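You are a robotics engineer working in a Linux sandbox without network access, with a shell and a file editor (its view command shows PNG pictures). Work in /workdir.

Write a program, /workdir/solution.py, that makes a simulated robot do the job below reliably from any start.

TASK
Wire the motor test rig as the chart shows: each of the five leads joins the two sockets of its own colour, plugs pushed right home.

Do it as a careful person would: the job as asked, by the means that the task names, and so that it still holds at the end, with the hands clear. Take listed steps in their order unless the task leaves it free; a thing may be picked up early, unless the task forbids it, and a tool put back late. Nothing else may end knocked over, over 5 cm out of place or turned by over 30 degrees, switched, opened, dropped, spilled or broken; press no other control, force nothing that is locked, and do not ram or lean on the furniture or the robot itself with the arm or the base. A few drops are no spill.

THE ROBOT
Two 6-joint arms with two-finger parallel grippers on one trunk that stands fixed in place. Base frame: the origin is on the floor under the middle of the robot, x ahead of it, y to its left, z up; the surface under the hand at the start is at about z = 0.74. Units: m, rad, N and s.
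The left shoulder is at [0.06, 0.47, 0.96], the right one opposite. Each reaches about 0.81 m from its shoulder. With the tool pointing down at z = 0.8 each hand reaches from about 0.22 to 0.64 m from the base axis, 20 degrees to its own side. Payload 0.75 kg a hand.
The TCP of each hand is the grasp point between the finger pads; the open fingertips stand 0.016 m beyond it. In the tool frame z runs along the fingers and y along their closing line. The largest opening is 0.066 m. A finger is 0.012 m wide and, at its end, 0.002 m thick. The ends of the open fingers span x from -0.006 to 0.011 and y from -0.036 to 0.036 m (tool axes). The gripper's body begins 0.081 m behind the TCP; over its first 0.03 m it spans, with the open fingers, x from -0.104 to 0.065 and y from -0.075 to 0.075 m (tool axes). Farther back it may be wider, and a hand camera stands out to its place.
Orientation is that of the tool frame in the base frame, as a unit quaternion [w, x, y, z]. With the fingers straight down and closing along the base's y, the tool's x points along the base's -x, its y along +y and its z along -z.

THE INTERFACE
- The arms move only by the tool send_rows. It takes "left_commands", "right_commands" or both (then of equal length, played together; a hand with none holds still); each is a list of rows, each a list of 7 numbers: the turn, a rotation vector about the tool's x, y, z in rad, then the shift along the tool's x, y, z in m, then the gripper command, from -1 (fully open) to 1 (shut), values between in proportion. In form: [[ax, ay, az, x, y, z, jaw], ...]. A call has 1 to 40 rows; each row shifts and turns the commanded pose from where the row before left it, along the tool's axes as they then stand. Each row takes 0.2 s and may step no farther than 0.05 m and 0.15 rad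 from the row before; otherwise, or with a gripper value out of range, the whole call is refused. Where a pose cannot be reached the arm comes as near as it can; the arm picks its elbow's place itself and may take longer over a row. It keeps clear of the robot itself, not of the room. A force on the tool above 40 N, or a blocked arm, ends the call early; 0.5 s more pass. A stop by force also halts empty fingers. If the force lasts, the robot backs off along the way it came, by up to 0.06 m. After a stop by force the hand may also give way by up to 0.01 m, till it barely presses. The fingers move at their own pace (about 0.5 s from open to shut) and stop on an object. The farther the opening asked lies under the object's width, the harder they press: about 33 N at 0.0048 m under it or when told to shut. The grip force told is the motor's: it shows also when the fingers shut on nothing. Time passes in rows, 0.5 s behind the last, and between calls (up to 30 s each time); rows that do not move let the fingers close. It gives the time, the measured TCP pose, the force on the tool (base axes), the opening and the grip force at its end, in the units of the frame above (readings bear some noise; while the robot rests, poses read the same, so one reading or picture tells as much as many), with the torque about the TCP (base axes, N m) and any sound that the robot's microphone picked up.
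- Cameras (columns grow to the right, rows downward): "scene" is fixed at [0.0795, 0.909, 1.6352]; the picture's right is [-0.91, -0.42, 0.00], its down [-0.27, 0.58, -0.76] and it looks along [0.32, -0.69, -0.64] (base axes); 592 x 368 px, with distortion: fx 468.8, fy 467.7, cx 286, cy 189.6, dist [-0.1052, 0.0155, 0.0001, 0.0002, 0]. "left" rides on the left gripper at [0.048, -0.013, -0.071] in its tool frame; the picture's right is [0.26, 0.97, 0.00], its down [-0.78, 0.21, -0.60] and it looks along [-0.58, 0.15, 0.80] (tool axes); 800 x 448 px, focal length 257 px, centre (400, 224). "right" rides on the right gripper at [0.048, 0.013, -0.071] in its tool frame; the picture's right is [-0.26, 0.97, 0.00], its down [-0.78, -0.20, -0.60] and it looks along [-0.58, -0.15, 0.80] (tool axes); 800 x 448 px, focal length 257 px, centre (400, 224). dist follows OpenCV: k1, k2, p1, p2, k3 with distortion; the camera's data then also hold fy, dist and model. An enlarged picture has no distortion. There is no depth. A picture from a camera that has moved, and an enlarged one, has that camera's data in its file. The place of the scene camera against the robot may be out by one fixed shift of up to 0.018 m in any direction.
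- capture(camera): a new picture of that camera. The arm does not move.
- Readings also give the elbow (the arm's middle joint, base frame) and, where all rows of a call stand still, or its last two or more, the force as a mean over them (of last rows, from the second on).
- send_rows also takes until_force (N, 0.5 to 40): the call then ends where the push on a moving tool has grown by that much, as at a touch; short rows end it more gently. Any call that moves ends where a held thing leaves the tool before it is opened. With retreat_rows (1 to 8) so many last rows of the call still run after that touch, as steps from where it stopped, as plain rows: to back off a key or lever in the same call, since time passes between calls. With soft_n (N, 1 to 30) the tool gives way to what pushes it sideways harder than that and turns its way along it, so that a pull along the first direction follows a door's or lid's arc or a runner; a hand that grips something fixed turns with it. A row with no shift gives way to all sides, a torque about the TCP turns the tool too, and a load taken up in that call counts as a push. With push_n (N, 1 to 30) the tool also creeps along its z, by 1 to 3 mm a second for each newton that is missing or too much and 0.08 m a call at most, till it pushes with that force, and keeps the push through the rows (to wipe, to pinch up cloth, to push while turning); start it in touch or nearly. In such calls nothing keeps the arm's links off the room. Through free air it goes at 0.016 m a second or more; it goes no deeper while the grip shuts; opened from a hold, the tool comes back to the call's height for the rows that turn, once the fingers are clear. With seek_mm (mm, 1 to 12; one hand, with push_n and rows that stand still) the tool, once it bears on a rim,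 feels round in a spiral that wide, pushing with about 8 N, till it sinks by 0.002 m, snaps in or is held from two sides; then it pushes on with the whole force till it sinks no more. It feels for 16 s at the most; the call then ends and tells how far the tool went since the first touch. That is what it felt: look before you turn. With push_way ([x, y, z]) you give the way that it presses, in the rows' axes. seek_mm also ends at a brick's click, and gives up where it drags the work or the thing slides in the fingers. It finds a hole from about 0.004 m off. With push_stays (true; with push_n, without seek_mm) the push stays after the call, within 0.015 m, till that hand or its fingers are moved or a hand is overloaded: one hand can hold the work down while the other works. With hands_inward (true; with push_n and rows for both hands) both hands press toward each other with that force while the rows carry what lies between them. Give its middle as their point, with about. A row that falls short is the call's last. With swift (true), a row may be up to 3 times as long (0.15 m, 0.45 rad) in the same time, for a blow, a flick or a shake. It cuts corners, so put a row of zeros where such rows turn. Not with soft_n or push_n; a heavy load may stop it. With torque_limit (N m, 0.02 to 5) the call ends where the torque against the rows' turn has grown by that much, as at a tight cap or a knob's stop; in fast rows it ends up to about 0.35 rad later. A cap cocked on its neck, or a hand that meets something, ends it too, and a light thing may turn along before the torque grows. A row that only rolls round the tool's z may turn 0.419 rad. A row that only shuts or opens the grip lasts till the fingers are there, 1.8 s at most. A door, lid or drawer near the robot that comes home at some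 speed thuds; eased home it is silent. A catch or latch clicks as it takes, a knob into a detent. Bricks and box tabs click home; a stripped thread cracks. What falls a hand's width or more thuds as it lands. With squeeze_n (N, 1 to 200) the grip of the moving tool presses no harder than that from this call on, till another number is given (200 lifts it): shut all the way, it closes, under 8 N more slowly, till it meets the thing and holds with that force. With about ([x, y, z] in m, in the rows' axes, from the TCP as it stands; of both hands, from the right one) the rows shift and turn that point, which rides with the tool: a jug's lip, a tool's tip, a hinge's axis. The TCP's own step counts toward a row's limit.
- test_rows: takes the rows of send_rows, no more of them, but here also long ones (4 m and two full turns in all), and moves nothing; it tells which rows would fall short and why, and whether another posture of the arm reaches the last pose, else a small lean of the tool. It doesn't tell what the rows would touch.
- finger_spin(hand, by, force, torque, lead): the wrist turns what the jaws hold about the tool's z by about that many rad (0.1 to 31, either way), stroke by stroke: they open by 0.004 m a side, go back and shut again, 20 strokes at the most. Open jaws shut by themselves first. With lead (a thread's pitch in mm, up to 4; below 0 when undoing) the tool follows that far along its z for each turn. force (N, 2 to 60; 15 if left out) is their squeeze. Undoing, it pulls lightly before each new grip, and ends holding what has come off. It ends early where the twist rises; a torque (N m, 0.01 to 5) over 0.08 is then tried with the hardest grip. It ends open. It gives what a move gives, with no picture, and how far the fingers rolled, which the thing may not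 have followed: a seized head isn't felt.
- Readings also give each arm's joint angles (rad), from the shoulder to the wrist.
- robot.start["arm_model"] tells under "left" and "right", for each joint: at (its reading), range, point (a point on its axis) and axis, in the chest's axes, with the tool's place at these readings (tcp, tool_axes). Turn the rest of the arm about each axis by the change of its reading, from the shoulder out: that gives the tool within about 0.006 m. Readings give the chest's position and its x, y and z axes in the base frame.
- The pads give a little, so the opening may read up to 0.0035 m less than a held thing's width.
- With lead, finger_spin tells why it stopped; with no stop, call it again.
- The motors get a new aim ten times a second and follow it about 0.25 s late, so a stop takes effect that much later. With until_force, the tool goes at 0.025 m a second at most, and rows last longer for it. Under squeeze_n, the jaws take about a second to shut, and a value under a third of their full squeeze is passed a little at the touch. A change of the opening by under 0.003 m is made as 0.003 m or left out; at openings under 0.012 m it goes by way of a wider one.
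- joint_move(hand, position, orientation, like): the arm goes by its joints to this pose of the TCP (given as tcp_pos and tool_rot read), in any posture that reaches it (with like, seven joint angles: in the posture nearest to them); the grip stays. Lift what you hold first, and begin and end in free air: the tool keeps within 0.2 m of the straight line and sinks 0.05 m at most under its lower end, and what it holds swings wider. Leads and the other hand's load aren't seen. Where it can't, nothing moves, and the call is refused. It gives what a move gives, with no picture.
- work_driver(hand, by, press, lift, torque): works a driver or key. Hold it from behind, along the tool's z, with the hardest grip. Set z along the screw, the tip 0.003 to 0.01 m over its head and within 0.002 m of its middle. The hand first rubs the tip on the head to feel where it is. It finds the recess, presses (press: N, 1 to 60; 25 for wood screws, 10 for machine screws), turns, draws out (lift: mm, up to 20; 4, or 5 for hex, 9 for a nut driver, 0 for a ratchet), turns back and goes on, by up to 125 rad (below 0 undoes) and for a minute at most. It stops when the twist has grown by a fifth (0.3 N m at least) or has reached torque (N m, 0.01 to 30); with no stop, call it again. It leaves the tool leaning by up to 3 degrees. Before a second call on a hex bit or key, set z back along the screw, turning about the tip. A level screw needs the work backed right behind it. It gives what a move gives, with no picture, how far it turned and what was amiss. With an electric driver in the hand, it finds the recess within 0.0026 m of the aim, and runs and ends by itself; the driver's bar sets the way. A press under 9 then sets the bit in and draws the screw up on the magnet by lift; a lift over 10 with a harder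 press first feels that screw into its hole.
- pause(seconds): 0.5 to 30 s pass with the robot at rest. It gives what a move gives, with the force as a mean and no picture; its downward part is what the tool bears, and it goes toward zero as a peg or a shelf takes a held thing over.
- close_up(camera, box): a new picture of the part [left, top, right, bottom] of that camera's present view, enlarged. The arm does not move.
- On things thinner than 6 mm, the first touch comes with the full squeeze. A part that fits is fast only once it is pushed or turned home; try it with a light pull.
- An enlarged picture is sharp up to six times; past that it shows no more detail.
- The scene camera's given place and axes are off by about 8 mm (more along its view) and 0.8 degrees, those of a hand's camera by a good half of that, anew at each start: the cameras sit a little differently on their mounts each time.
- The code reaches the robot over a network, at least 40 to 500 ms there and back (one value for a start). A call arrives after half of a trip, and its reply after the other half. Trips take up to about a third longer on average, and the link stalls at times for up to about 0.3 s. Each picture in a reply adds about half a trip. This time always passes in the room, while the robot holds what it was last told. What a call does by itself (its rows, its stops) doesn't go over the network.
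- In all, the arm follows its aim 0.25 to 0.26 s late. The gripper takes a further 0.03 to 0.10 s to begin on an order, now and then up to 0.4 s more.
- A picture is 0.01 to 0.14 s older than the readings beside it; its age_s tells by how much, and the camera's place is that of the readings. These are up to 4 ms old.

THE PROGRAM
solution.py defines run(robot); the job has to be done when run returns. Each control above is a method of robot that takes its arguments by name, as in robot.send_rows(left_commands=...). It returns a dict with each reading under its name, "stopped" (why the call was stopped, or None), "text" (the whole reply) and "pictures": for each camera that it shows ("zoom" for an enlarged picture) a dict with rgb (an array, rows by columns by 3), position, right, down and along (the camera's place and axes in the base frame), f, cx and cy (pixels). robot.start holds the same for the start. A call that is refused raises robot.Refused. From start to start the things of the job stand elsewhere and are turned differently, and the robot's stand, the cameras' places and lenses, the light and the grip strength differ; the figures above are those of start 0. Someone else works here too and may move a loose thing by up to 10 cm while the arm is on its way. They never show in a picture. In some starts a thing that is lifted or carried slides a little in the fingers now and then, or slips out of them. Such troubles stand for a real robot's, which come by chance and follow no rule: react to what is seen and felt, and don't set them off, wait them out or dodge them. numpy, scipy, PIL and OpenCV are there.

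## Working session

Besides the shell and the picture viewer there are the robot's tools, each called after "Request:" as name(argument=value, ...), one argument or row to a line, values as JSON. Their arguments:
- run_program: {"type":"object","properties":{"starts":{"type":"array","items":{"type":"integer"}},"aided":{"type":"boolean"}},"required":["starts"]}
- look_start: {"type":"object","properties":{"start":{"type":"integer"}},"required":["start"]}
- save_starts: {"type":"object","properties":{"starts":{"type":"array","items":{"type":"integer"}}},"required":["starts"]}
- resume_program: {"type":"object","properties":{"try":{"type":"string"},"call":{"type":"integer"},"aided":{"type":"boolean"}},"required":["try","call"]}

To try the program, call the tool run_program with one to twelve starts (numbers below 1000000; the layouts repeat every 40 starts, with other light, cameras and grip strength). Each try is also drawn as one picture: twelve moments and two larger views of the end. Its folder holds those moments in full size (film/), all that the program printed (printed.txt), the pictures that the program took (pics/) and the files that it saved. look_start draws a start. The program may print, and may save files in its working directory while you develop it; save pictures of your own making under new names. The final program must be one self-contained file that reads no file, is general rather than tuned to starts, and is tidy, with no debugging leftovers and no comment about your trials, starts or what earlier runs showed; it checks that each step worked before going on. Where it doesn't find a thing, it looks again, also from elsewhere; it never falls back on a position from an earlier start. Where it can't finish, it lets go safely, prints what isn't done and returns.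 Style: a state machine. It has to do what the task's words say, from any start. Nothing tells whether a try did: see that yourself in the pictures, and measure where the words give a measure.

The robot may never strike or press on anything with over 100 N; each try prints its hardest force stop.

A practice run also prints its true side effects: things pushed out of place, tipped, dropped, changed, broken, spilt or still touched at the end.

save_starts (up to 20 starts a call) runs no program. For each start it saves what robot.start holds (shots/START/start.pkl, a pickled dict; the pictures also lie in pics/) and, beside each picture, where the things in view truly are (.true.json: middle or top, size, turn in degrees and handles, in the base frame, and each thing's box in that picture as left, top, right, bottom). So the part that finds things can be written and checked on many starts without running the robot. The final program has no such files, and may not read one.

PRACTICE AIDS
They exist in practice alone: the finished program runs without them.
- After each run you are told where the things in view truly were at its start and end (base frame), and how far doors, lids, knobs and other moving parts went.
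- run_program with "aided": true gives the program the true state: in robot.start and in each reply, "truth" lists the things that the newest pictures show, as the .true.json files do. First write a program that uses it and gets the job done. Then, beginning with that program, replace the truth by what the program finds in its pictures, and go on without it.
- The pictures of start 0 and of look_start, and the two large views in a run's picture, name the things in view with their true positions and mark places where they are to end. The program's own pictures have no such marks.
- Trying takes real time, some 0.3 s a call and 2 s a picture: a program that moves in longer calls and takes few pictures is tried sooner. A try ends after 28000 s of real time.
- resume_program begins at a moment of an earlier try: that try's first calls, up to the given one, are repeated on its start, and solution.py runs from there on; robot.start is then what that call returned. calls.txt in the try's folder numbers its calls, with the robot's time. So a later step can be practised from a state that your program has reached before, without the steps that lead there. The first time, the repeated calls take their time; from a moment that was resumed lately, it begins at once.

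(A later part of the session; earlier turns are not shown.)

```bash
cd /workdir && cat src/80_job.py
```

```text
# ---------------------------------------------------------------- the job

CARRY_HEIGHT = SOCKET_HEIGHT + 0.048
# A plug is home if it is seen to stand out by less than HOME, with some SLACK for each further press it has had.
HOME, SLACK, MOST_PRESSES, MOST_PULL = 0.0006, 0.0002, 4, 20
SIGHT_BIAS = np.array([0.0006, 0, -0.0005])
MISS_OFFSETS = np.array([[0, 0, 0], [0, 0, 0], [0, 0, 2], [0, 0, -2], [0, 2, 0], [0, -2, 0]]) / 1000
SPANS = {"blue": ("yellow", "green"), "red": ("black",)}
MOST_PICKS, MOST_TROUBLES, PATIENCE = 70, 25, 5
# Ways to rock a plug that binds, as rows of a turn about the socket's mouth and a force.
ROCKS = [np.outer([0.6, 1, 1, 0, -1, -1, -1, 0, 0.5, 0], way)
         for way in np.diag([0, 0.05, 0.05, 0, 6, 6])[[1, 2, 5, 4, 1]]]
STILL = np.zeros((1, 6))
SIDES = np.array([0, 60, -60]) * DEG


# A way to go on with a plug. It is `cramped` if the hand has hardly room or reach for it, `tangled` if other
# leads would catch on it. With `relay` it is laid down on the way.
Option = collections.namedtuple("Option", "cost cramped tangled plug k arm tilt relay")


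class Job:
    """The state machine. Each state does one step, checks it, and gives the next state."""

    def __init__(self, robot):
        self.robot, self.station = robot, Station(robot)
        self.bench, self.planner = Bench(self.station), Planner(self.station)
        self.colour = self.arm = self.plug = self.tilt = self.relay = self.k = None
        self.held = self.roll = self.socket = self.bias = self.depth = self.nearly_home = None
        self.picks = self.troubles = self.misses = self.pushes = self.checks = 0
        self.failures = {colour: np.zeros((len(HANDS), len(TILTS))) for colour in COLOURS}
        self.efforts, self.looks, self.presses = (collections.Counter() for _ in range(3))
        self.last_seen, self.unsure, self.proud, self.unplugged, self.pinched = {}, set(), set(), set(), []

    def run(self):
        state = self.survey
        while state:
            try:
                trace(state.__name__.upper(), level=1)
                state = state()
            except (Trouble, self.robot.Refused) as trouble:
                print(f"{state.__name__}: {trouble}")
                self.troubles += 1
                state = self.recover if state != self.finish else None

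    # ---- finding things

    def survey(self):
        for arm in self.station.arms.values():
            self.arm = arm
            if not self.station.survey(arm):
                raise Trouble("the rig isn't seen well")
        return self.scan

    def scan(self):
        for spot in self.bench.spots():
            if any(map(self.bench.missing, COLOURS)):
                self.bench.look_at(spot)
        trace("scan", [(p.colour, mm(p.middle[:2]), round(p.merit, 2), p.crowding.min().round(2)) for p in self.bench.plugs])
        return self.choose

    def search(self):
        """Look for a plug, first where one was last seen, and each time from another side."""
        trace("search", self.colour)
        near = self.last_seen.get(self.colour, self.station.rig[:3, 3])
        for spot in sorted(self.bench.spots(), key=lambda spot: np.linalg.norm(spot - near)):
            self.bench.look_at(spot, SIDES[self.efforts[self.colour] // 2 % len(SIDES)])
            if not self.bench.missing(self.colour):
                return self.choose
        self.efforts[self.colour] += 1
        self.plug = None
        return self.fetch

    # ---- choosing

    def choose(self):
        if self.picks > MOST_PICKS or self.troubles > MOST_TROUBLES:
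            return self.finish
        if self.unsure:
            return self.check
        if self.bench.layers is None:
            self.bench.overlook()
        options = sorted(map(self.option, self.bench.plugs), key=lambda option: option.cost)
        best = options[0] if options and options[0].cost < NEVER / 2 else None
        hopeful = [colour for colour in COLOURS if self.efforts[colour] < PATIENCE * (1 if best else 2)]
        for self.colour in filter(self.bench.missing, hopeful):
            return self.search
        for option in options:
            hindrance = best and (option.tangled and option.plug.colour == best.plug.colour
                                  or option is not best and blocks(best.k, self.on_rig(option.plug)))
            if option.plug.colour in hopeful and (option.cramped or hindrance):
                return self.adopt(option, self.fetch)
        if best:
            return self.adopt(best, self.take)
        self.checks += 1
        self.unsure = set(self.station.seated if self.checks == 1 else ())
        return self.check if self.unsure else self.finish

    def adopt(self, option, state):
        """Go on with an option, unless its plug has to be looked at again first."""
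        *_, self.plug, self.k, self.arm, self.tilt, self.relay = option
        self.colour = self.plug.colour
        self.last_seen[self.colour] = self.plug.middle
        if self.plug.fresh:
            return state
        self.bench.look_at(self.plug.middle)
        self.bench.forget(self.plug)
        return self.choose

    def on_rig(self, plug):
        return apply(inverse(self.station.rig), plug.middle)

    def target(self, plug):
        """The socket for a plug: of a lead's two, the left one goes to the left."""
        mates = [other.middle[1] for other in self.bench.loose(plug.colour) if other is not plug]
        leftmost = plug.middle[1] > mates[0] if mates else plug.frame[1, 0] > 0
        return self.station.open_sockets(plug.colour)[0 if leftmost else -1]

    def option(self, plug):
        """The best way to go on with a plug."""
        planner, k, failures = self.planner, self.target(plug), self.failures[plug.colour]
        picks, seats = planner.pick_costs(plug.frame), planner.seat_costs(k)
        relay = (picks + failures).min() + seats.min() + 5 < (picks + failures + seats).min()
        cost, arm, tilt = planner.hold(picks + failures + (seats.min() + 5 if relay else seats))
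        tangled = planner.trapped(plug.middle, k) or plug.buried or failures.min() > 2
        tangled = tangled or any(self.links(plug.colour, upper) for upper in self.bench.over(plug.colour))
        cost += 5 * tangled + 10 * plug.crowding.min() + self.turn_cost(plug, k)
        return Option(cost, picks.min() > 7, tangled, plug, k, arm, tilt, relay)

    def links(self, lower, upper):
        """Whether a loose lead has to be drawn out from under another before it is begun."""
        open_sockets = self.station.open_sockets
        return foreign(lower, upper) and len(open_sockets(upper)) < len(open_sockets(lower)) == 2

    def turn_cost(self, plug, k):
        """What it costs to seat this plug before the others. A lead that is begun is finished. Else those near
        the rig go first, inner before outer ones, upper before lower ones, and such as shut no other plug in."""
        open_sockets, depth = self.station.open_sockets, -self.on_rig(plug)[0]
        if len(open_sockets(plug.colour)) == 1:
            return -20
        cost = 4 * depth - 70 * max(0, 0.09 - depth) + 7 * any(map(open_sockets, SPANS.get(plug.colour, ())))
        cost += 3 * sum(bool(open_sockets(upper)) for upper in self.bench.over(plug.colour))
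        for other in self.bench.plugs:
            if other is not plug:
                place = self.on_rig(other)
                cost += 3 * blocks(k, place) + 2 * traps(plug.colour, place, self.target(other))
        return cost

    def mates(self, colour, plug):
        """The other plug of a lead, where it is known: a list of one (frame, socket) or none."""
        loose = [(other.frame, self.target(other)) for other in self.bench.loose(colour) if other is not plug]
        return (loose + [(self.station.socket(k), k) for k in self.station.seated if SOCKETS[k][0] == colour])[:1]

    def fail(self):
        """Make the hold that has just failed, and the like of it, dearer for this lead."""
        costs = self.failures[self.colour]
        costs += 0.7
        costs[HANDS.index(self.arm.hand)] += 0.5 + 1.5 * (TILTS == self.tilt)

    # ---- drawing a plug out by its cord

    def plan_fetch(self):
        """Follow the cord from the chosen plug or, if that isn't found, from its mate: (arm, pinch, goal) or None."""
        station, bench, colour = self.station, self.bench, self.colour
        views = [bench.look_at(self.plug.middle)] if self.plug else []
        self.plug = self.plug and bench.near(self.plug, 0.025)
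        mates = self.mates(colour, self.plug)
        if not self.plug and (not mates or not bench.missing(colour)):
            return None
        cord, seen, views = bench.cord(colour, self.plug.frame if self.plug else mates[0][0], views)
        if not self.plug:
            cord, seen = cord[::-1], seen[::-1]
            self.k = next(k for k in station.open_sockets(colour) if k != mates[0][1])
        lengths = CORD_LENGTHS
        partner = next(k for k, socket in enumerate(SOCKETS) if socket[0] == colour and k != self.k)
        ends = [(cord[0], lengths, self.k), (middle_of(mates[0][0]) if mates else cord[-1], lengths[::-1], partner)]
        hooks = [np.linalg.norm((cord - point)[:, :2], axis=1) for view in views
                 for lower, upper, point in crossings(view, station.table)
                 if lower == colour and self.links(lower, upper)]
        snags = [apart.argmin() for apart in hooks if apart.min() < 0.02] or [0]
        trace("  snags", snags, level=1)
        usable = (ndimage.minimum_filter1d(seen, 3, mode="constant") > 0.5) & (cord[:, 2] < station.table + 0.012)
        usable &= np.arange(len(cord)) % 2 == self.efforts[colour] % 2
        usable &= cord[:, 0] > station.rig[0, 3] - BENCH_DEPTH + 0.012
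        on_plug = np.minimum(lengths, lengths[::-1]) < 0.038
        costs = np.where(usable, 8 * lengths + 6 * on_plug + 25 * clutter(views, colour, cord, 0.016), NEVER)
        costs += sum(3 * (np.linalg.norm(cord - point, axis=1) < 0.025) for point in self.pinched)
        return self.planner.fetch(cord, costs, ends, snags, views)

    def fetch(self):
        """Pinch the cord of a plug that can't be taken where it lies, and draw it into the open."""
        station, above = self.station, self.planner.above
        self.efforts[self.colour] += 1
        self.failures[self.colour] *= 0.4
        begun = [k for k in station.seated if SOCKETS[k][0] == self.colour and k not in self.unplugged]
        if begun and self.efforts[self.colour] > PATIENCE + 1:
            self.k = begun[0]
            return self.unplug
        trace("fetch", self.colour, self.plug and mm(self.plug.middle[:2]))
        plan = self.plan_fetch()
        if plan is None:
            return self.choose
        arm, pinch, goal = plan
        self.arm, arm.opening = arm, NARROW
        self.picks += 1
        self.pinched.append(apply(pinch, HEEL))
        station.travel(arm, above(pinch, HOVER))
        station.descend(arm, [above(pinch, height) for height in (0.035, 0.022, 0.013, 0.006, 0.0015, -0.001, -0.003)])
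        station.grip(arm, 0)
        trace("  pinch", arm.hand, mm(pinch[:2, 3]), "heading", round(heading_of(pinch @ frame(rot(Y * np.pi))) / DEG), "tilt",
              round(np.arccos(-pinch[2, 2]) / DEG), "off", mm((arm.pose - pinch)[:3, 3]), "w", arm.width, "to", mm(goal[:2, 3]))
        if arm.width < 0.0115:
            corner = shifted(pinch, (goal - pinch)[0, 3] * X)
            station.move(arm, above(pinch, 0.035), shifted(corner, 0.045 * Z), shifted(goal, 0.045 * Z),
                         step=0.015, until_force=MOST_PULL)
            station.move(arm, shifted(goal, 0.012 * Z), step=0.015)
            trace("  drawn w", arm.width)
            self.bench.plugs = [plug for plug in self.bench.plugs if plug.colour != self.colour]
            self.last_seen[self.colour] = (pinch[:3, 3] + goal[:3, 3]) / 2
        return self.let_go

    def unplug(self):
        """Where the free end of a begun lead can't be got at, draw its first plug out and into the open again."""
        trace("unplug", self.k)
        self.unplugged.add(self.k)
        self.efforts[self.colour] = 0
        self.grip_in_socket(PIN_LENGTH)
        if not self.holding():
            return self.release
        self.station.move(self.arm, self.aim(-0.04), step=0.005)
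        if not self.holding():
            raise Trouble("the plug slipped out")
        return self.lay_down

    # ---- taking a plug

    def holding(self):
        return self.arm.opening == 0 and self.arm.width > 0.006

    def find_again(self):
        """Look closely at the chosen plug. False if it no longer lies there."""
        old = self.plug
        self.bench.disturb()
        self.bench.read(self.station.look(self.arm, old.middle, 0.04), old.middle, 0.05, 0.2)
        self.bench.forget(old)
        self.plug = self.bench.near(old, 0.012)
        return self.plug and gap(self.plug.frame, old.frame)[1] < 0.25

    def take(self):
        station, arm = self.station, self.arm
        self.picks += 1
        roll = self.planner.pick(arm, self.plug.frame, self.tilt)[1]
        trace("take", self.colour, mm(self.plug.middle[:2]), round(heading_of(self.plug.frame) / DEG), "->", self.k,
              arm.hand, round(self.tilt / DEG), round(roll / DEG), "relay" * int(self.relay), self.plug.crowding.round(2))

        def over(height, back=BACKS[0]):
            return self.planner.above(self.bench.flat(self.plug.frame) @ grip_on(self.tilt, roll, back), height)

        arm.opening = NARROW
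        station.travel(arm, over(HOVER))
        station.track(arm, over(0.035), rest=2)
        if not self.find_again():
            trace("gone")
            self.fail()
            return self.choose
        if self.plug.buried and self.efforts[self.colour] < PATIENCE:
            trace("buried")
            return self.fetch
        order = np.roll(np.arange(len(BACKS)), int(self.failures[self.colour].min() / 0.69))
        back = BACKS[np.argmin(self.plug.crowding + 0.02 * order)]
        station.descend(arm, [over(height, back) for height in (0.022, 0.013, 0.006, 0.0015, -0.002)])
        station.grip(arm, 0)
        self.held = inverse(grip_on(self.tilt, 0, back))
        off = (inverse(arm.pose @ self.held) @ self.bench.flat(self.plug.frame))[:3, 3]
        self.held = self.held @ frame(p=np.clip(off * [1, 0, 1], -0.004, 0.004))
        trace("  grip", round(back * 1000), self.plug.crowding.round(2), "off", mm(off), "w", arm.width)
        if not 0.008 < arm.width < 0.0115:
            self.fail()
            return self.let_go
        self.bench.forget(self.plug)
        self.misses, self.pushes, self.bias, self.nearly_home = 0, 0, SIGHT_BIAS, False
        return self.lift

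    def let_go(self):
        """Open the fingers a little and draw the hand up."""
        self.station.grip(self.arm, NARROW + 0.003)
        self.station.move(self.arm, shifted(self.arm.pose, 0.012 * Z), self.planner.above(self.arm.pose, 0.07))
        self.bench.disturb()
        return self.choose

    def lift(self):
        station, arm = self.station, self.arm
        self.bench.disturb()
        above = raised(arm.pose, station.table + CARRY_HEIGHT)
        away = min(0, station.rig[0, 3] - 0.085 - above[0, 3])
        toward = np.clip(station.socket(self.k)[1, 3] - above[1, 3], away, -away)
        station.move(arm, self.planner.above(arm.pose, 0.055), shifted(above, [away, toward, 0]), step=0.02)
        if not self.holding():
            raise Trouble("the plug slipped out")
        return self.lay_down if self.relay else self.carry

    def lowered(self, pose):
        """This pose, so low that the fingers or the held plug nearly touch the bench."""
        points = np.vstack([apply(self.held, np.vstack(PARTS))] + finger_solids(NARROW))
        return shifted(pose, (self.station.table + 0.003 - apply(pose, points)[:, 2].min()) * Z)

    def lower(self):
        goal = self.lowered(self.arm.pose)
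        self.station.move(self.arm, shifted(goal, 0.025 * Z), step=0.02)
        self.station.descend(self.arm, [shifted(goal, height * Z) for height in (0.012, 0.004, 0)])

    def lay_down(self):
        """Put the plug where it can be taken well, by this hand or the other."""
        station, arm = self.station, self.arm
        place = self.planner.resting_place(arm, self.k, [plug.frame for plug in self.bench.plugs])
        if place is not None:
            trace("lay", mm(middle_of(place)[:2]), round(heading_of(place) / DEG))
            height = station.table + CARRY_HEIGHT
            station.move(arm, raised(arm.pose, height), raised(place @ grip_on(TILTS[0], 0), height), step=0.02)
        self.lower()
        self.bench.note(Lying(self.colour, arm.pose @ self.held))
        return self.let_go

    # ---- plugging it in

    def aim(self, depth, aside=0 * X, turn=0 * X):
        """The tool's pose with the pin's tip so deep in the socket."""
        plug = frame(rot(X * self.roll), (depth - PIN_LENGTH) * X + aside - self.bias)
        return self.socket @ frame(rot(turn)) @ plug @ inverse(self.held)

    def tip(self):
        return apply(inverse(self.socket) @ self.arm.pose @ self.held, PIN_LENGTH * X) + self.bias

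    def bear(self, depth, aside, force, sways=STILL):
        """Push along the socket. Each of the `sways` turns the plug about the mouth and adds a force."""
        R, mouth = self.socket[:3, :3], self.socket[:3, 3]
        commands = [self.arm.leading(self.aim(depth, aside, sway[:3]), R @ (force * X + sway[3:]), mouth)
                    for sway in sways]
        self.station.steer(self.arm, commands, 1)

    def carry(self):
        station, arm = self.station, self.arm
        cost, self.roll = self.planner.seat(arm, self.k, self.held)
        if cost > 15 or self.misses >= len(MISS_OFFSETS):
            self.fail()
            return self.lay_down
        self.socket = station.socket(self.k)
        start = self.aim(-0.05)
        if gap(arm.pose, start)[0] > 0.035:
            height = station.table + CARRY_HEIGHT
            station.move(arm, raised(arm.pose, height), raised(start, height), step=0.02)
        station.move(arm, start, self.aim(-0.033), step=0.015)
        return self.line_up

    def line_up(self):
        """Short of the socket, see where it is and how the plug sits in the fingers."""
        station, arm, before = self.station, self.arm, self.held
        station.track(arm, self.aim(-0.025))
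        station.track(arm, self.aim(-0.019), rest=3)
        if not self.holding():
            raise Trouble("the plug slipped out")
        self.socket = station.sight_rig(arm) @ frame(p=SOCKET_POINTS[self.k])
        view = station.look(arm, apply(arm.pose @ before, -0.01 * X), 0.032)
        held, share = held_plug(view, self.colour, arm.pose, before)
        if share > 0.45:
            self.held = held
        trace("  line", tell_held(before, self.held), round(share, 2), "roll", round(self.roll / DEG), "tip", mm(self.tip()))
        if share <= 0.45 and self.failures[self.colour].min() < 2:
            self.misses += 2
            return self.back_off
        if np.linalg.norm(self.tip() + 0.019 * X) > 0.008 or gap(before, self.held)[1] > 0.12:
            return self.back_off
        return self.enter

    def back_off(self):
        self.misses += 1
        self.station.move(self.arm, self.arm.pose @ frame(p=-0.03 * self.held[:3, 0]), step=0.01)
        return self.carry

    def enter(self):
        """Lead the pin into the hole with a light push."""
        station, arm, aside = self.station, self.arm, MISS_OFFSETS[self.misses]
        for depth in (-0.012, -0.007, -0.004, -0.003, -0.0025):
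            station.track(arm, self.aim(depth, aside))
            if depth > -0.005 and np.linalg.norm((self.tip() - aside)[1:]) < 0.001:
                break
        for depth, force in ((0, 0), (0.002, 1), (0.003, 4), (0.004, 7), (0.004, 9)):
            self.bear(depth, aside, force)
            trace("   tip", mm(self.tip()), level=1)
            if self.tip()[0] > 0.003:
                trace("  in", mm(self.tip()))
                return self.push
        trace("  MISS", mm(self.tip()))
        ray = unit(self.tip() - apply(inverse(self.socket), (arm.pose @ arm.camera)[:3, 3]))
        self.bias = self.bias - np.clip(self.tip()[0], -0.003, 0.003) * ray / max(ray[0], 0.5)
        self.bear(0, aside, 0)
        return self.back_off

    def push(self):
        """Push straight on, harder and harder, till the plug snaps home; where it binds, rock it."""
        station, arm = self.station, self.arm
        aside, station.heard, most = self.tip() * [0, 1, 1], "", 0
        self.pushes += 1
        rocks = [] if self.nearly_home else [(20, rock) for rock in ROCKS]
        try:
            for force, sways in [(force, STILL) for force in (7, 11, 14, 17, 20)] + rocks:
                most = min(force, most + (32 - np.linalg.norm(arm.force)) / 2) if force > 11 else force
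                self.bear(self.tip()[0] + 0.001, aside, most, sways)
                trace("   bear", len(sways), mm(self.tip()), round(np.linalg.norm(arm.force)), level=1)
                if "snap" in station.heard or self.tip()[0] > PIN_LENGTH + 0.006:
                    break
            if "snap" in station.heard:
                self.bear(self.tip()[0] + 0.001, aside, most)
            self.bear(self.tip()[0], aside, 0)
        except Trouble as trouble:
            print(f"push: {trouble}")
        trace("  push", station.heard or "NO SNAP", mm(self.tip()))
        if self.nearly_home or "snap" in station.heard or not self.holding() or self.tip()[0] > 0.014:
            return self.release
        if self.tip()[0] < 0.007 and self.k not in station.seated:
            return self.back_off
        return self.regrip if self.pushes < 3 else self.release

    def regrip(self):
        """Let a half-way plug straighten itself in its socket, and take it again."""
        self.station.grip(self.arm, NARROW)
        self.station.track(self.arm, self.aim(self.tip()[0] - 0.001), learn=0)
        self.station.grip(self.arm, 0)
        return self.push if self.holding() else self.release

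    def release(self):
        station, arm = self.station, self.arm
        station.seated += [self.k] * (self.k not in station.seated)
        self.unsure, self.checks = self.unsure | {self.k}, 0
        station.grip(arm, NARROW + 0.003)
        station.move(arm, arm.pose @ frame(p=-0.06 * Z), step=0.015, rest=3)
        return self.judge(arm, self.k)

    def judge(self, arm, k):
        """See whether a socket has its plug right home, and give the state that follows from it."""
        station, colour = self.station, SOCKETS[k][0]
        out, clear = station.inspect(arm, k)
        self.looks[k] += 1
        if not clear and self.looks[k] < len(SIDES):
            return self.check
        self.unsure.discard(k)
        self.proud.discard(k)
        self.colour, self.looks[k] = colour, 0
        if out is None:
            station.seated.remove(k)
            self.failures[colour] += 0.7
            self.last_seen[colour] = station.socket(k)[:3, 3]
        elif out > HOME + SLACK * self.presses[k]:
            self.proud.add(k)
            if self.presses[k] < MOST_PRESSES:
                self.k, self.depth = k, PIN_LENGTH - out
                return self.press_again
        else:
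            self.failures[colour] *= 0
            self.efforts[colour] = 0
        return self.choose

    def press_again(self):
        """Take hold of a plug that sticks in its socket short of home."""
        trace("press", self.k)
        self.presses[self.k] += 1
        self.pushes, self.nearly_home = 0, self.depth > PIN_LENGTH - 0.002 and self.presses[self.k] == 1
        self.grip_in_socket(self.depth)
        return self.push if self.holding() else self.release

    def grip_in_socket(self, depth):
        station = self.station
        self.picks += 1
        self.unsure.add(self.k)
        _, arm, self.tilt = self.planner.hold(self.planner.seat_costs(self.k) + self.failures[self.colour])
        self.arm, self.held = arm, inverse(grip_on(self.tilt, 0, BACKS[1]))
        self.fail()
        self.roll, self.socket, self.bias = self.planner.seat(arm, self.k, self.held)[1], station.socket(self.k), 0 * X
        arm.opening = NARROW + 0.003
        station.travel(arm, self.aim(depth - 0.025, 0.04 * Z))
        for step in (0.6, 0.35, 0.15, 0):
            station.track(arm, self.aim(depth - 0.025 * step, 0.04 * step * Z))
        station.grip(arm, 0)

    def check(self):
        """Look at the sockets that aren't known to be right."""
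        k = max(sorted(self.unsure), key=self.looks.__getitem__)
        self.arm = self.station.view_from_above(apply(self.station.socket(k), -0.02 * X), 0.16, SIDES[self.looks[k]])
        return self.judge(self.arm, k)

    # ---- when things go wrong, and the end

    def recover(self):
        """Let go of the plug where it does no harm, and bring the arms back to their parking places."""
        station, arm = self.station, self.arm
        if self.troubles > MOST_TROUBLES + 3:
            return self.finish
        self.bench.disturb()
        if self.colour:
            self.fail()
        if arm.opening == 0:
            self.last_seen[self.colour] = arm.pose[:3, 3]
            try:
                if self.holding() and arm.pose[0, 3] < station.rig[0, 3] - 0.04:
                    self.lower()
            finally:
                station.grip(arm, NARROW + 0.003)
        for arm in station.arms.values():
            if gap(arm.pose, park_pose(arm))[0] > 0.05:
                station.move(arm, raised(arm.pose, TRAVEL_HEIGHT), step=0.02)
                station.reset(arm)
        return self.choose if self.picks else self.survey

    def finish(self):
        for k, (colour, label, _) in enumerate(SOCKETS):
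            name = f"socket {k + 1} from the left ({colour}, {label})"
            if k not in self.station.seated:
                print(f"not done: {name} has no plug")
            elif k in self.proud | self.unsure:
                print(f"not done: the plug in {name} isn't seen to be right home")
        for arm in self.station.arms.values():
            arm.opening = max(arm.opening, NARROW)
            self.station.park(arm)
        trace("END", sorted(self.station.seated), "picks", self.picks, "troubles", self.troubles)
```

```bash
cd /workdir && cat src/00_head.py src/40_arm.py src/50_station.py
```

```text
"""Wire the motor test rig: put both plugs of each lead into the sockets of its colour."""
import collections
import copy
import itertools

import cv2
import numpy as np
from scipy import ndimage
from scipy.spatial.transform import Rotation

HANDS = ("left", "right")
OTHER = {"left": "right", "right": "left"}
X, Y, Z = np.eye(3)
DEG = np.pi / 180
TABLE = 0.74


class Trouble(Exception):
    """A step didn't go as planned."""


# ---------------------------------------------------------------- geometry

def unit(v):
    v = np.asarray(v, float)
    return v / np.linalg.norm(v, axis=-1, keepdims=True)


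def rot(vector):
    return cv2.Rodrigues(np.asarray(vector, float))[0]


def turn_of(R):
    return Rotation.from_matrix(R).as_rotvec()


def frame(R=np.eye(3), p=(0, 0, 0)):
    T = np.eye(4)
    T[:3, :3], T[:3, 3] = R, p
    return T


def inverse(T):
    return frame(T[:3, :3].T, -T[:3, :3].T @ T[:3, 3])


def apply(T, points):
    return np.asarray(points, float) @ T[:3, :3].T + T[:3, 3]


def nudge(x):
    """The frame with rotation vector x[:3] and shift x[3:6]."""
    return frame(rot(x[:3]), x[3:6])


def shifted(T, shift):
    return frame(T[:3, :3], T[:3, 3] + shift)


def raised(T, height):
    return shifted(T, max(0.0, height - T[2, 3]) * Z)


def gap(A, B):
    """Distance and angle between two frames."""
    return np.linalg.norm(A[:3, 3] - B[:3, 3]), np.linalg.norm(turn_of(A[:3, :3].T @ B[:3, :3]))


def difference(A, B):
    """The turn and the shift from one frame to another, in the first one's axes."""
    D = inverse(A) @ B
    return np.r_[turn_of(D[:3, :3]), D[:3, 3]]


def blend(A, B, s):
    R = A[:3, :3] @ rot(s * turn_of(A[:3, :3].T @ B[:3, :3]))
    return frame(R, (1 - s) * A[:3, 3] + s * B[:3, 3])


def tool_axes(heading, tilt, roll=0.0):
    """Tool axes for a level plug that points along `heading`: the fingers lean forward
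    by `tilt` and the hand is rolled about the plug by `roll`."""
    return rot(Z * heading) @ rot(X * roll) @ rot(-Y * tilt) @ np.diag([-1.0, 1.0, -1.0])


class Kinematics:
    """Six joints with a spherical wrist, taken from the robot's own arm model."""

    def __init__(self, model, chest):
        real = [0, 1, 3, 4, 5, 6]
        points = np.array(model["point"])[real]
        axes = np.array(model["axis"])[real]
        tcp = np.array(model["tcp"])
        for j, angle in enumerate(np.array(model["at"])[real]):
            R = rot(-angle * unit(axes[j]))
            points[j + 1:] = (points[j + 1:] - points[j]) @ R.T + points[j]
            axes[j + 1:] = axes[j + 1:] @ R.T
            tcp = R @ (tcp - points[j]) + points[j]
        self.limits = np.array(model["range"])[real]
        self.signs = np.sign(axes.sum(axis=1))
        self.upper = (points[2] - points[1]) * [1, 0, 1]
        self.fore = points[4, 2] - points[2, 2]
        self.zeros, self.tool, self.base = np.zeros(6), frame(p=(tcp[2] - points[4, 2]) * Z), frame(p=points[1] + chest)

    def altered(self, errors):
        """The same arm with its joints' zeros, its tool and its base off by six errors each."""
        other = copy.copy(self)
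        other.zeros = errors[:6]
        other.tool, other.base = self.tool @ nudge(errors[6:12]), self.base @ nudge(errors[12:])
        return other

    def chain(self, q):
        """The frames after each joint, and the tool's."""
        links = [(0 * Z, Z), (0 * Z, Y), (self.upper, Y), (0 * Z, Z), (self.fore * Z, Y), (0 * Z, Z)]
        T, frames = self.base, []
        for (shift, axis), angle in zip(links, (q + self.zeros) * self.signs):
            T = T @ frame(rot(axis * angle), shift)
            frames.append(T)
        return frames + [T @ self.tool]

    def forward(self, q):
        return self.chain(q)[-1]

    def solve(self, T, nearest=False):
        """Joint angles with the elbow up and the wrist bent downward; out of reach None, or the nearest."""
        T = inverse(self.base) @ T @ inverse(self.tool)
        w = T[:3, 3]
        upper, reach = np.linalg.norm(self.upper), np.linalg.norm(w)
        bend = (reach ** 2 - upper ** 2 - self.fore ** 2) / (2 * upper * self.fore)
        if abs(bend) >= 0.98 and not nearest:
            return None
        bend, offset = np.arccos(np.clip(bend, -1, 0.98)), np.arctan2(self.upper[0], self.upper[2])
        waist = np.arctan2(w[1], w[0])
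        lift = (np.arctan2(np.hypot(w[0], w[1]), w[2]) - offset
                - np.arctan2(self.fore * np.sin(bend), upper + self.fore * np.cos(bend)))
        M = (rot(Z * waist) @ rot(Y * (lift + bend + offset))).T @ T[:3, :3]
        wrist = [np.arctan2(M[1, 2], M[0, 2]), np.arccos(np.clip(M[2, 2], -1, 1)), np.arctan2(M[2, 1], -M[2, 0])]
        return np.array([waist, lift, bend + offset] + wrist) * self.signs - self.zeros

    def axes(self, frames):
        return np.array([F[:3, k] * sign for F, k, sign in zip(frames, (2, 1, 1, 2, 1, 2), self.signs)])

    def levers(self, q, point):
        """How a point on the hand moves with each joint."""
        frames = self.chain(q)
        return np.cross(self.axes(frames), [point - F[:3, 3] for F in frames[:6]])

    def way(self, start, end, step):
        """Poses from one to another, without the first: the TCP goes straight while the wrist turns evenly."""
        a, b = self.solve(start, True), self.solve(end, True)
        n = int(np.ceil(max(gap(start, end)[0] / step, np.linalg.norm(b - a) / 0.14, 1)))
        poses = []
        for s in np.arange(1, n) / n:
            q, point = a + s * (b - a), start[:3, 3] + s * (end[:3, 3] - start[:3, 3])
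            for _ in range(4):
                tcp = self.forward(q)[:3, 3]
                J = self.levers(q, tcp)[:3]
                q[:3] += np.linalg.solve(J @ J.T + 4e-4 * np.eye(3), J @ (point - tcp))
            poses.append(self.forward(q))
        return poses + [end]


# ---------------------------------------------------------------- the arms

# The front of the robot's body is a wall. The robot keeps the GUARDED outline of the open hand clear of it, but
# by its readings; the OUTLINE of the hand at work has to be clear of it in reality too.
BULK = [box((-0.02, 0.014), (-0.074, 0.074), (-0.078, -0.098)), box((0, 0.06), (-0.012, 0.012), (-0.077, -0.1))]
GUARDED, OUTLINE = (skeleton(finger_solids(width) + BULK, 0.012) for width in (0.064, 0.021))
BODY_FRONT, BODY_TOP = 0.172, 0.832
STIFFNESS = np.array([85, 260, 250, 45, 80, 15])
MOST_LEAD = 0.115


class Arm:
    """One arm. It reads a little off, so it has two kinematics: `told` for readings and commands, and `real`."""

    def __init__(self, hand, start):
        self.hand, self.side = hand, 1 if hand == "left" else -1
        self.real = self.told = Kinematics(start["arm_model"][hand], np.array(start["chest position"]))
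        self.take(start)
        self.command, self.lag, self.opening = self.read, np.zeros(6), WIDEST
        view = View(start["pictures"][hand])
        self.lens, self.caution = inverse(self.read) @ view.read, 0.006
        self.mount_share, self.camera = find_mount(view, self.lens, self.width)
        self.optics = view.f[0], view.centre + 0.5, np.array([view.width, view.height])

    def check_mount(self, picture):
        """Keep the camera's place on the hand that fits the open fingers best."""
        share, camera = find_mount(View(picture), self.lens, self.width)
        if share > self.mount_share:
            self.mount_share, self.camera = share, camera

    def take(self, reply):
        w, x, y, z = reply[self.hand + "_tool_rot"]
        self.read = frame(Rotation.from_quat([x, y, z, w]).as_matrix(), reply[self.hand + "_tcp_pos"])
        self.width = reply[self.hand + "_gripper_width"]
        self.force = np.array(reply[self.hand + "_ft_force"])

    @property
    def pose(self):
        return self.as_real(self.read)

    @property
    def trailing(self):
        """How far the joints now lie behind their command, through friction and sag."""
        return self.told.solve(self.command, True) - self.told.solve(self.read, True)

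    def as_real(self, read):
        return self.real.forward(self.told.solve(read, True))

    def as_read(self, pose):
        return self.told.forward(self.real.solve(pose, True))

    def leading(self, pose, force=0 * X, at=0 * X):
        """The command that brings the soft joints to a pose, bearing with `force` at the point `at`."""
        q = self.real.solve(pose, True)
        give = self.real.levers(q, at) @ force / STIFFNESS
        give *= min(1.0, MOST_LEAD / max(abs(self.lag + give).max(), 1e-6))
        return self.told.forward(q + self.lag + give)

    def ease(self, pose):
        """How far the arm is from its limits at this pose, in rad or their like; below zero out of reach."""
        q = self.real.solve(pose)
        if q is None:
            return -1.0
        low, high = self.told.limits.T
        x, y, _ = apply(pose, -self.told.tool[:3, 3])
        ease = min((q - low).min(), (high - q).min(), q[2] - 0.4, q[4] - 0.15,
                   max(x - 0.15, y * self.side - 0.22) / 0.15)
        if pose[0, 3] < BODY_FRONT + 0.16:
            x, _, z = apply(self.as_read(pose), GUARDED).T
            as_read = (x - BODY_FRONT + 4 * np.maximum(z - BODY_TOP, 0)).min()
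            x, _, z = apply(pose, OUTLINE).T
            clearance = min(as_read, np.maximum(x - BODY_FRONT, z - BODY_TOP).min())
            ease = min(ease, 0.08 + 30 * (clearance - self.caution))
        return ease

    def window(self, target, size):
        """The part of the camera's picture that shows `size` metres round a target."""
        f, centre, whole = self.optics
        local = apply(inverse(self.pose @ self.camera), target)
        half = whole * np.clip(f * size / max(local[2], 0.01) / whole[1], 1 / 12, 1 / 2)
        middle = np.clip(centre + f * local[:2] / max(local[2], 0.01), half, whole - half)
        return [float(edge) for edge in (*(middle - half), *(middle + half))]

    def view(self, picture):
        """A picture from this hand, with its camera where it really is and the fingers masked."""
        view = View(picture)
        view.joints = self.told.solve(view.read @ inverse(self.lens), True)
        tool = self.real.forward(view.joints)
        view.T = tool @ self.camera
        return view.without([apply(tool, solid) for solid in finger_solids(self.width)], 0.0007)

    def camera_slopes(self, q):
        """The camera's frame at these joint readings, and how each of the errors turns and shifts it."""
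        *frames, tool = self.real.chain(q)
        camera = tool @ self.camera
        parts = [slopes(camera, self.real.axes(frames), [F[:3, 3] for F in frames], np.zeros((0, 3)))]
        parts += [slopes(camera, F[:3, :3].T, F[:3, 3], F[:3, :3].T) for F in (tool, self.real.base)]
        return camera, np.hstack(parts)


def slopes(T, axes, pivots, ways):
    """How the frame T turns and shifts, in its own axes, with turns about `axes` and shifts along `ways`."""
    turns = np.vstack([axes, np.zeros_like(ways)])
    shifts = np.vstack([np.cross(axes, T[:3, 3] - np.array(pivots)), ways])
    return np.hstack([turns @ T[:3, :3], shifts @ T[:3, :3]]).T


class Calibration:
    """The rig's place and both arms' errors, fitted to all the views of the rig so far."""
    ARM_SPREAD = np.r_[20, 20, 20, 50, 30, 50, 4, 4, 4, 1.2, 0.8, 1.2, 7, 12, 1, 2.5, 2.5, 4] / 1000
    SPREAD = np.r_[0.05, 0.1, 0.1, 0.001, ARM_SPREAD, ARM_SPREAD]
    NOISE = np.diag([0.002] * 3 + [0.0006] * 3) ** 2

    def __init__(self, arms, rig):
        self.arms, self.sights = arms, []
        self.prior = np.r_[0, rig[:2, 3], TABLE + SOCKET_HEIGHT, np.zeros(36)]
        self.x, self.covariance = self.prior, np.diag(self.SPREAD ** 2)

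    @property
    def rig(self):
        return frame(rot(Z * self.x[0]), self.x[1:4])

    def predict(self, arm, q):
        """The camera's frame in the rig's, and its slopes."""
        camera, by_arm = arm.camera_slopes(q)
        J, k = np.zeros((6, 40)), 4 + 18 * HANDS.index(arm.hand)
        J[:, :4], J[:, k:k + 18] = -slopes(camera, [Z], [self.x[1:4]], np.eye(3)), by_arm
        return inverse(self.rig) @ camera, J

    def doubt(self, arm, q):
        """Covariance of the camera's frame against the rig."""
        J = self.predict(arm, q)[1]
        return J @ self.covariance @ J.T + self.NOISE

    def add(self, arm, q, camera, covariance):
        """Take in one more view, unless it goes against the others."""
        seen = inverse(self.rig) @ camera
        miss = difference(self.predict(arm, q)[0], seen)
        if miss @ np.linalg.solve(self.doubt(arm, q) + covariance, miss) > 40:
            return False
        self.sights.append((arm, q, seen, np.linalg.inv(covariance + self.NOISE)))
        for _ in range(3):
            H, g = np.diag(self.SPREAD ** -2), (self.prior - self.x) / self.SPREAD ** 2
            for arm, q, seen, weight in self.sights:
                predicted, J = self.predict(arm, q)
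                miss = difference(predicted, seen)
                if seen is not self.sights[-1][2] or _:
                    weight = weight / (1 + miss @ weight @ miss / 20)
                H, g = H + J.T @ weight @ J, g + J.T @ weight @ miss
            self.covariance = np.linalg.inv(H)
            self.x = self.x + self.covariance @ g
            for hand, errors in zip(HANDS, self.x[4:].reshape(2, 18)):
                self.arms[hand].real = self.arms[hand].told.altered(errors)
        return True


# ---------------------------------------------------------------- moving and looking

TRAVEL_HEIGHT = TABLE + 0.16
TOUCH = 10
# Where to look for the rig at first: (how far to the arm's own side, heading in degrees, distance).
FIRST_LOOKS = [(0, 20, 0.36), (0.1, 10, 0.3), (-0.05, 35, 0.3), (0.15, 0, 0.38), (0.05, 25, 0.42)]


def aimed(arm, target, heading, tilt, distance, pixel):
    """The pose that shows `target` at a distance in the direction `pixel` (right, down; per unit along)."""
    R = tool_axes(heading, tilt)
    return frame(R, target - R @ apply(arm.camera, distance * unit([*pixel, 1])))


def park_pose(arm):
    return frame(tool_axes(0, 0), [0.28, 0.42 * arm.side, 1.0])


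class Station:
    """The robot with its two arms and their cameras. One arm works while the other is parked."""

    def __init__(self, robot):
        self.robot = robot
        self.arms = {hand: Arm(hand, robot.start) for hand in HANDS}
        self.calibration = None
        self.seated = []
        self.heard = ""

    @property
    def rig(self):
        return self.calibration.rig

    @property
    def table(self):
        return self.rig[2, 3] - SOCKET_HEIGHT

    def socket(self, k):
        return self.rig @ frame(p=SOCKET_POINTS[k])

    def open_sockets(self, colour):
        return [k for k, socket in enumerate(SOCKETS) if socket[0] == colour and k not in self.seated]

    def seated_solids(self):
        return [apply(self.rig, seated_solid(k)) for k in self.seated]

    def take(self, arm, reply):
        for each in self.arms.values():
            each.take(reply)
        self.heard += str(reply.get("heard", ""))
        if reply["stopped"] or "out of reach" in reply["text"]:
            arm.command = arm.read
            arm.caution += 0.003 * ("robot's body" in reply["text"])
            raise Trouble(reply["stopped"] or "the arm fell short")

    def steer(self, arm, commands, rest, **limits):
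        """Lead the commanded pose through these poses, and rest for so many rows."""
        rows, jaw = [], 1 - 2 * arm.opening / WIDEST
        for command in commands:
            n = int(np.ceil(max(*np.divide(gap(arm.command, command), (0.048, 0.145)), 1)))
            steps = [blend(arm.command, command, k / n) for k in range(n + 1)]
            rows += [difference(a, b) for a, b in zip(steps, steps[1:])]
            arm.command = command
        rows = [[*map(float, row), float(jaw)] for row in rows + [np.zeros(6)] * rest]
        for k in range(0, len(rows), 40):
            self.take(arm, self.robot.send_rows(**{arm.hand + "_commands": rows[k:k + 40]}, **limits))

    def grip(self, arm, opening):
        arm.opening = opening
        self.steer(arm, [], 4)

    def move(self, arm, *poses, step=0.035, rest=1, **limits):
        start, path = arm.as_real(arm.command), []
        for pose in poses:
            path += arm.real.way(start, pose, step)
            start = pose
        self.steer(arm, [arm.as_read(pose) for pose in path], rest, **limits)
        arm.lag = arm.trailing
        distance, angle = gap(arm.read, arm.command)
        if distance > 0.045 or angle > 0.2:
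            raise Trouble("the arm is held back")

    def track(self, arm, pose, learn=0.5, rest=1):
        """One short step that goes on the way the arm came, with the command ahead by the joints' lag."""
        self.steer(arm, [arm.leading(pose)], rest)
        arm.lag = arm.lag + learn * (arm.trailing - arm.lag)

    def descend(self, arm, poses):
        """Go down through these poses, but no farther once the hand bears on something."""
        for pose in poses:
            self.track(arm, pose)
            if arm.force[2] > TOUCH:
                break

    def travel(self, arm, goal):
        """Go over everything on the bench to a pose, with the other arm out of the way."""
        self.park(self.arms[OTHER[arm.hand]])
        self.move(arm, raised(arm.pose, TRAVEL_HEIGHT), raised(goal, TRAVEL_HEIGHT), goal, rest=3)

    def park(self, arm):
        if gap(arm.pose, park_pose(arm))[0] > 0.05:
            self.move(arm, raised(arm.pose, TRAVEL_HEIGHT), park_pose(arm), step=0.045)

    def reset(self, arm):
        """Bring an empty arm back to its parking place and posture, by its joints."""
        pose = park_pose(arm)
        x, y, z, w = map(float, Rotation.from_matrix(pose[:3, :3]).as_quat())
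        like = np.insert(arm.told.solve(pose), 2, 0).tolist()
        self.take(arm, self.robot.joint_move(hand=arm.hand, position=pose[:3, 3].tolist(),
                                             orientation=[w, x, y, z], like=like))
        arm.command = pose

    def look(self, arm, target=None, size=0.0):
        """A picture from a hand, whole or enlarged to show `size` metres round a target."""
        if target is None:
            picture = self.robot.capture(camera=arm.hand)["pictures"][arm.hand]
            if arm.opening == WIDEST:
                arm.check_mount(picture)
        else:
            picture = self.robot.close_up(camera=arm.hand, box=arm.window(target, size))["pictures"]["zoom"]
        return arm.view(picture)

    def calibrate(self, view, arm):
        """Use the rig in a picture to correct the arms' errors. Gives the rig's frame in the camera's, or None."""
        if self.calibration is None:
            found = search_rig(view, TABLE + SOCKET_HEIGHT)
            if found is None:
                return None
            self.calibration = Calibration(self.arms, found[0])
        view = view.without(self.seated_solids(), 0.001)
        distance = np.linalg.norm(view.T[:3, 3] - self.rig[:3, 3])
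        doubt = np.diag(self.calibration.doubt(arm, view.joints))
        reach = 2.5 * np.sqrt(doubt[:2].sum() * distance ** 2 + doubt[3:5].sum())
        if reach > 0.015:
            found = search_rig(view, self.rig[2, 3])
            if found:
                view.T, reach = self.rig @ inverse(found[0]) @ found[1], 0.004
        covariance = fit_rig(view, self.rig, min(reach, 0.02), (0.03, 0.01))
        seen = inverse(view.T) @ self.rig
        if covariance is not None and self.calibration.add(arm, view.joints, view.T, covariance):
            return seen
        if not self.calibration.sights:
            self.calibration = None
        return None

    def sight_rig(self, arm):
        """Where the rig is, as this arm reckons in its present posture."""
        seen = self.calibrate(self.look(arm), arm)
        trace("sight", seen is not None and mm(difference(self.rig, arm.pose @ arm.camera @ seen)))
        return self.rig if seen is None else arm.pose @ arm.camera @ seen

    def inspect(self, arm, k):
        """Look closely at a socket. Gives what `plug_in_socket` does."""
        rig = self.sight_rig(arm)
        view = self.look(arm, apply(rig, SOCKET_POINTS[k] - 0.02 * X), 0.035)
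        panel = view.without([apply(rig, seated_solid(m)) for m in self.seated], 0.001)
        fit_rig(panel, rig, 0, (0.001, 0.002))
        view.T = panel.T
        return plug_in_socket(view, SOCKETS[k][0], rig @ frame(p=SOCKET_POINTS[k]))

    def view_from_above(self, point, distance, turn=0.0):
        """Bring the better placed hand over a point, looking down on it. Gives the arm."""
        choices = []
        for arm, heading, tilt in itertools.product(self.arms.values(), (0, -25, 25), (0, 12, 24)):
            pose = aimed(arm, point, turn + heading * DEG, tilt * DEG, distance, (0, -0.5))
            at_work = gap(arm.pose, park_pose(arm))[0] > 0.05
            choices.append((min(arm.ease(pose), 0.3) + 0.05 * at_work - 0.002 * (tilt + abs(heading)), arm, pose))
        _, arm, pose = max(choices, key=lambda choice: choice[0])
        self.travel(arm, pose)
        return arm

    def survey(self, arm):
        """Look at the rig from several sides till this arm knows its own errors. True if it does."""
        for y, heading, distance in FIRST_LOOKS:
            target = np.array([0.5, y * arm.side, TABLE + SOCKET_HEIGHT])
            self.travel(arm, aimed(arm, target, -heading * arm.side * DEG, 35 * DEG, distance, (0.04, -0.5)))
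            view = self.look(arm)
            if arm.mount_share > 0.76 and self.calibrate(view, arm) is not None:
                break
        else:
            return False
        poses, sockets, good = [], apply(self.rig, SOCKET_POINTS), [True]
        for back, y, up, heading, tilt in itertools.product(
                (0.1, 0.17, 0.24), (0, 0.12, 0.24), (0.06, 0.1), (-75, -40, 0, 40, 75), (20, 35)):
            point = [self.rig[0, 3] - back, y * arm.side, self.rig[2, 3] + up]
            pose = frame(tool_axes(heading * DEG, tilt * DEG), point)
            shown = (sample(view.free, view.project(sockets, pose @ arm.camera)) > 0).sum()
            if min(arm.ease(pose), arm.ease(raised(pose, TRAVEL_HEIGHT))) > 0.2 and shown >= 5:
                poses.append(pose)
        while poses and sum(good) < 7 and len(good) < 13:
            poses.sort(key=lambda pose: np.linalg.slogdet(self.calibration.doubt(arm, arm.real.solve(pose, True)))[1])
            self.travel(arm, poses.pop(-1 if good[-1] else len(poses) // 3))
            good.append(self.calibrate(self.look(arm), arm) is not None)
        trace("survey", sum(good), len(good), self.calibration.x[:4], mm(self.calibration.x[4 + 18 * HANDS.index(arm.hand):][:18]))
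        return sum(good) >= 4
```

```bash
cd /workdir && cat tmp/final.py | head -80 && python3 tmp/final.py && cp tmp/final_solution.py solution.py && cp -r src tmp/src_038 && cp solution.py tmp/solution_038.py && wc solution.py && grep -n "trace\|open(\|imwrite\|pickle\|print(" solution.py
```

```text
import ast,glob,re
src=''.join(open(f).read() for f in sorted(glob.glob('/workdir/src/*.py')))
drop=set()
for node in ast.walk(ast.parse(src)):
    if isinstance(node,ast.Expr) and isinstance(node.value,ast.Call) and getattr(node.value.func,'id','')=='trace':
        drop|=set(range(node.lineno,node.end_lineno+1))
out='\n'.join(l for n,l in enumerate(src.split('\n'),1) if n not in drop)
ast.parse(out)
assert not re.search(r'\btrace\b|\bmm\(|tell_held',out)
open('/workdir/tmp/final_solution.py','w').write(out)
print(len(out.split('\n')),'lines; longest',max(map(len,out.split('\n'))))
# unused locals and arguments
for f in ast.walk(ast.parse(out)):
    if isinstance(f,ast.FunctionDef):
        names=[n for n in ast.walk(f) if isinstance(n,ast.Name)]
        loaded={n.id for n in names if isinstance(n.ctx,ast.Load)}
        un={n.id for n in names if isinstance(n.ctx,ast.Store)}|{a.arg for a in f.args.args}
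        un-=loaded|{'_','self'}
        if un: print('unused in',f.name,un)
t=ast.parse(out)
tops={n.name for n in t.body if isinstance(n,(ast.FunctionDef,ast.ClassDef))}|{x.id for n in t.body if isinstance(n,ast.Assign) for g in n.targets for x in ast.walk(g) if isinstance(x,ast.Name)}
used={n.id for n in ast.walk(t) if isinstance(n,ast.Name) and isinstance(n.ctx,ast.Load)}
print('unused top',tops-used)
attrs={n.attr for n in ast.walk(t) if isinstance(n,ast.Attribute) and isinstance(n.ctx,ast.Load)}
print('unused methods',{m.name for c in t.body if isinstance(c,ast.ClassDef) for m in c.body if isinstance(m,ast.FunctionDef)}-attrs)
print('unread attrs',{n.attr for n in ast.walk(t) if isinstance(n,ast.Attribute) and isinstance(n.ctx,ast.Store)}-attrs)
1995 lines; longest 120
unused top {'run'}
unused methods {'__init__'}
unread attrs set()
 1994 12108 98681 solution.py
1530:                print(f"{state.__name__}: {trouble}")
1885:            print(f"push: {trouble}")
1985:                print(f"not done: {name} has no plug")
1987:                print(f"not done: the plug in {name} isn't seen to be right home")
```

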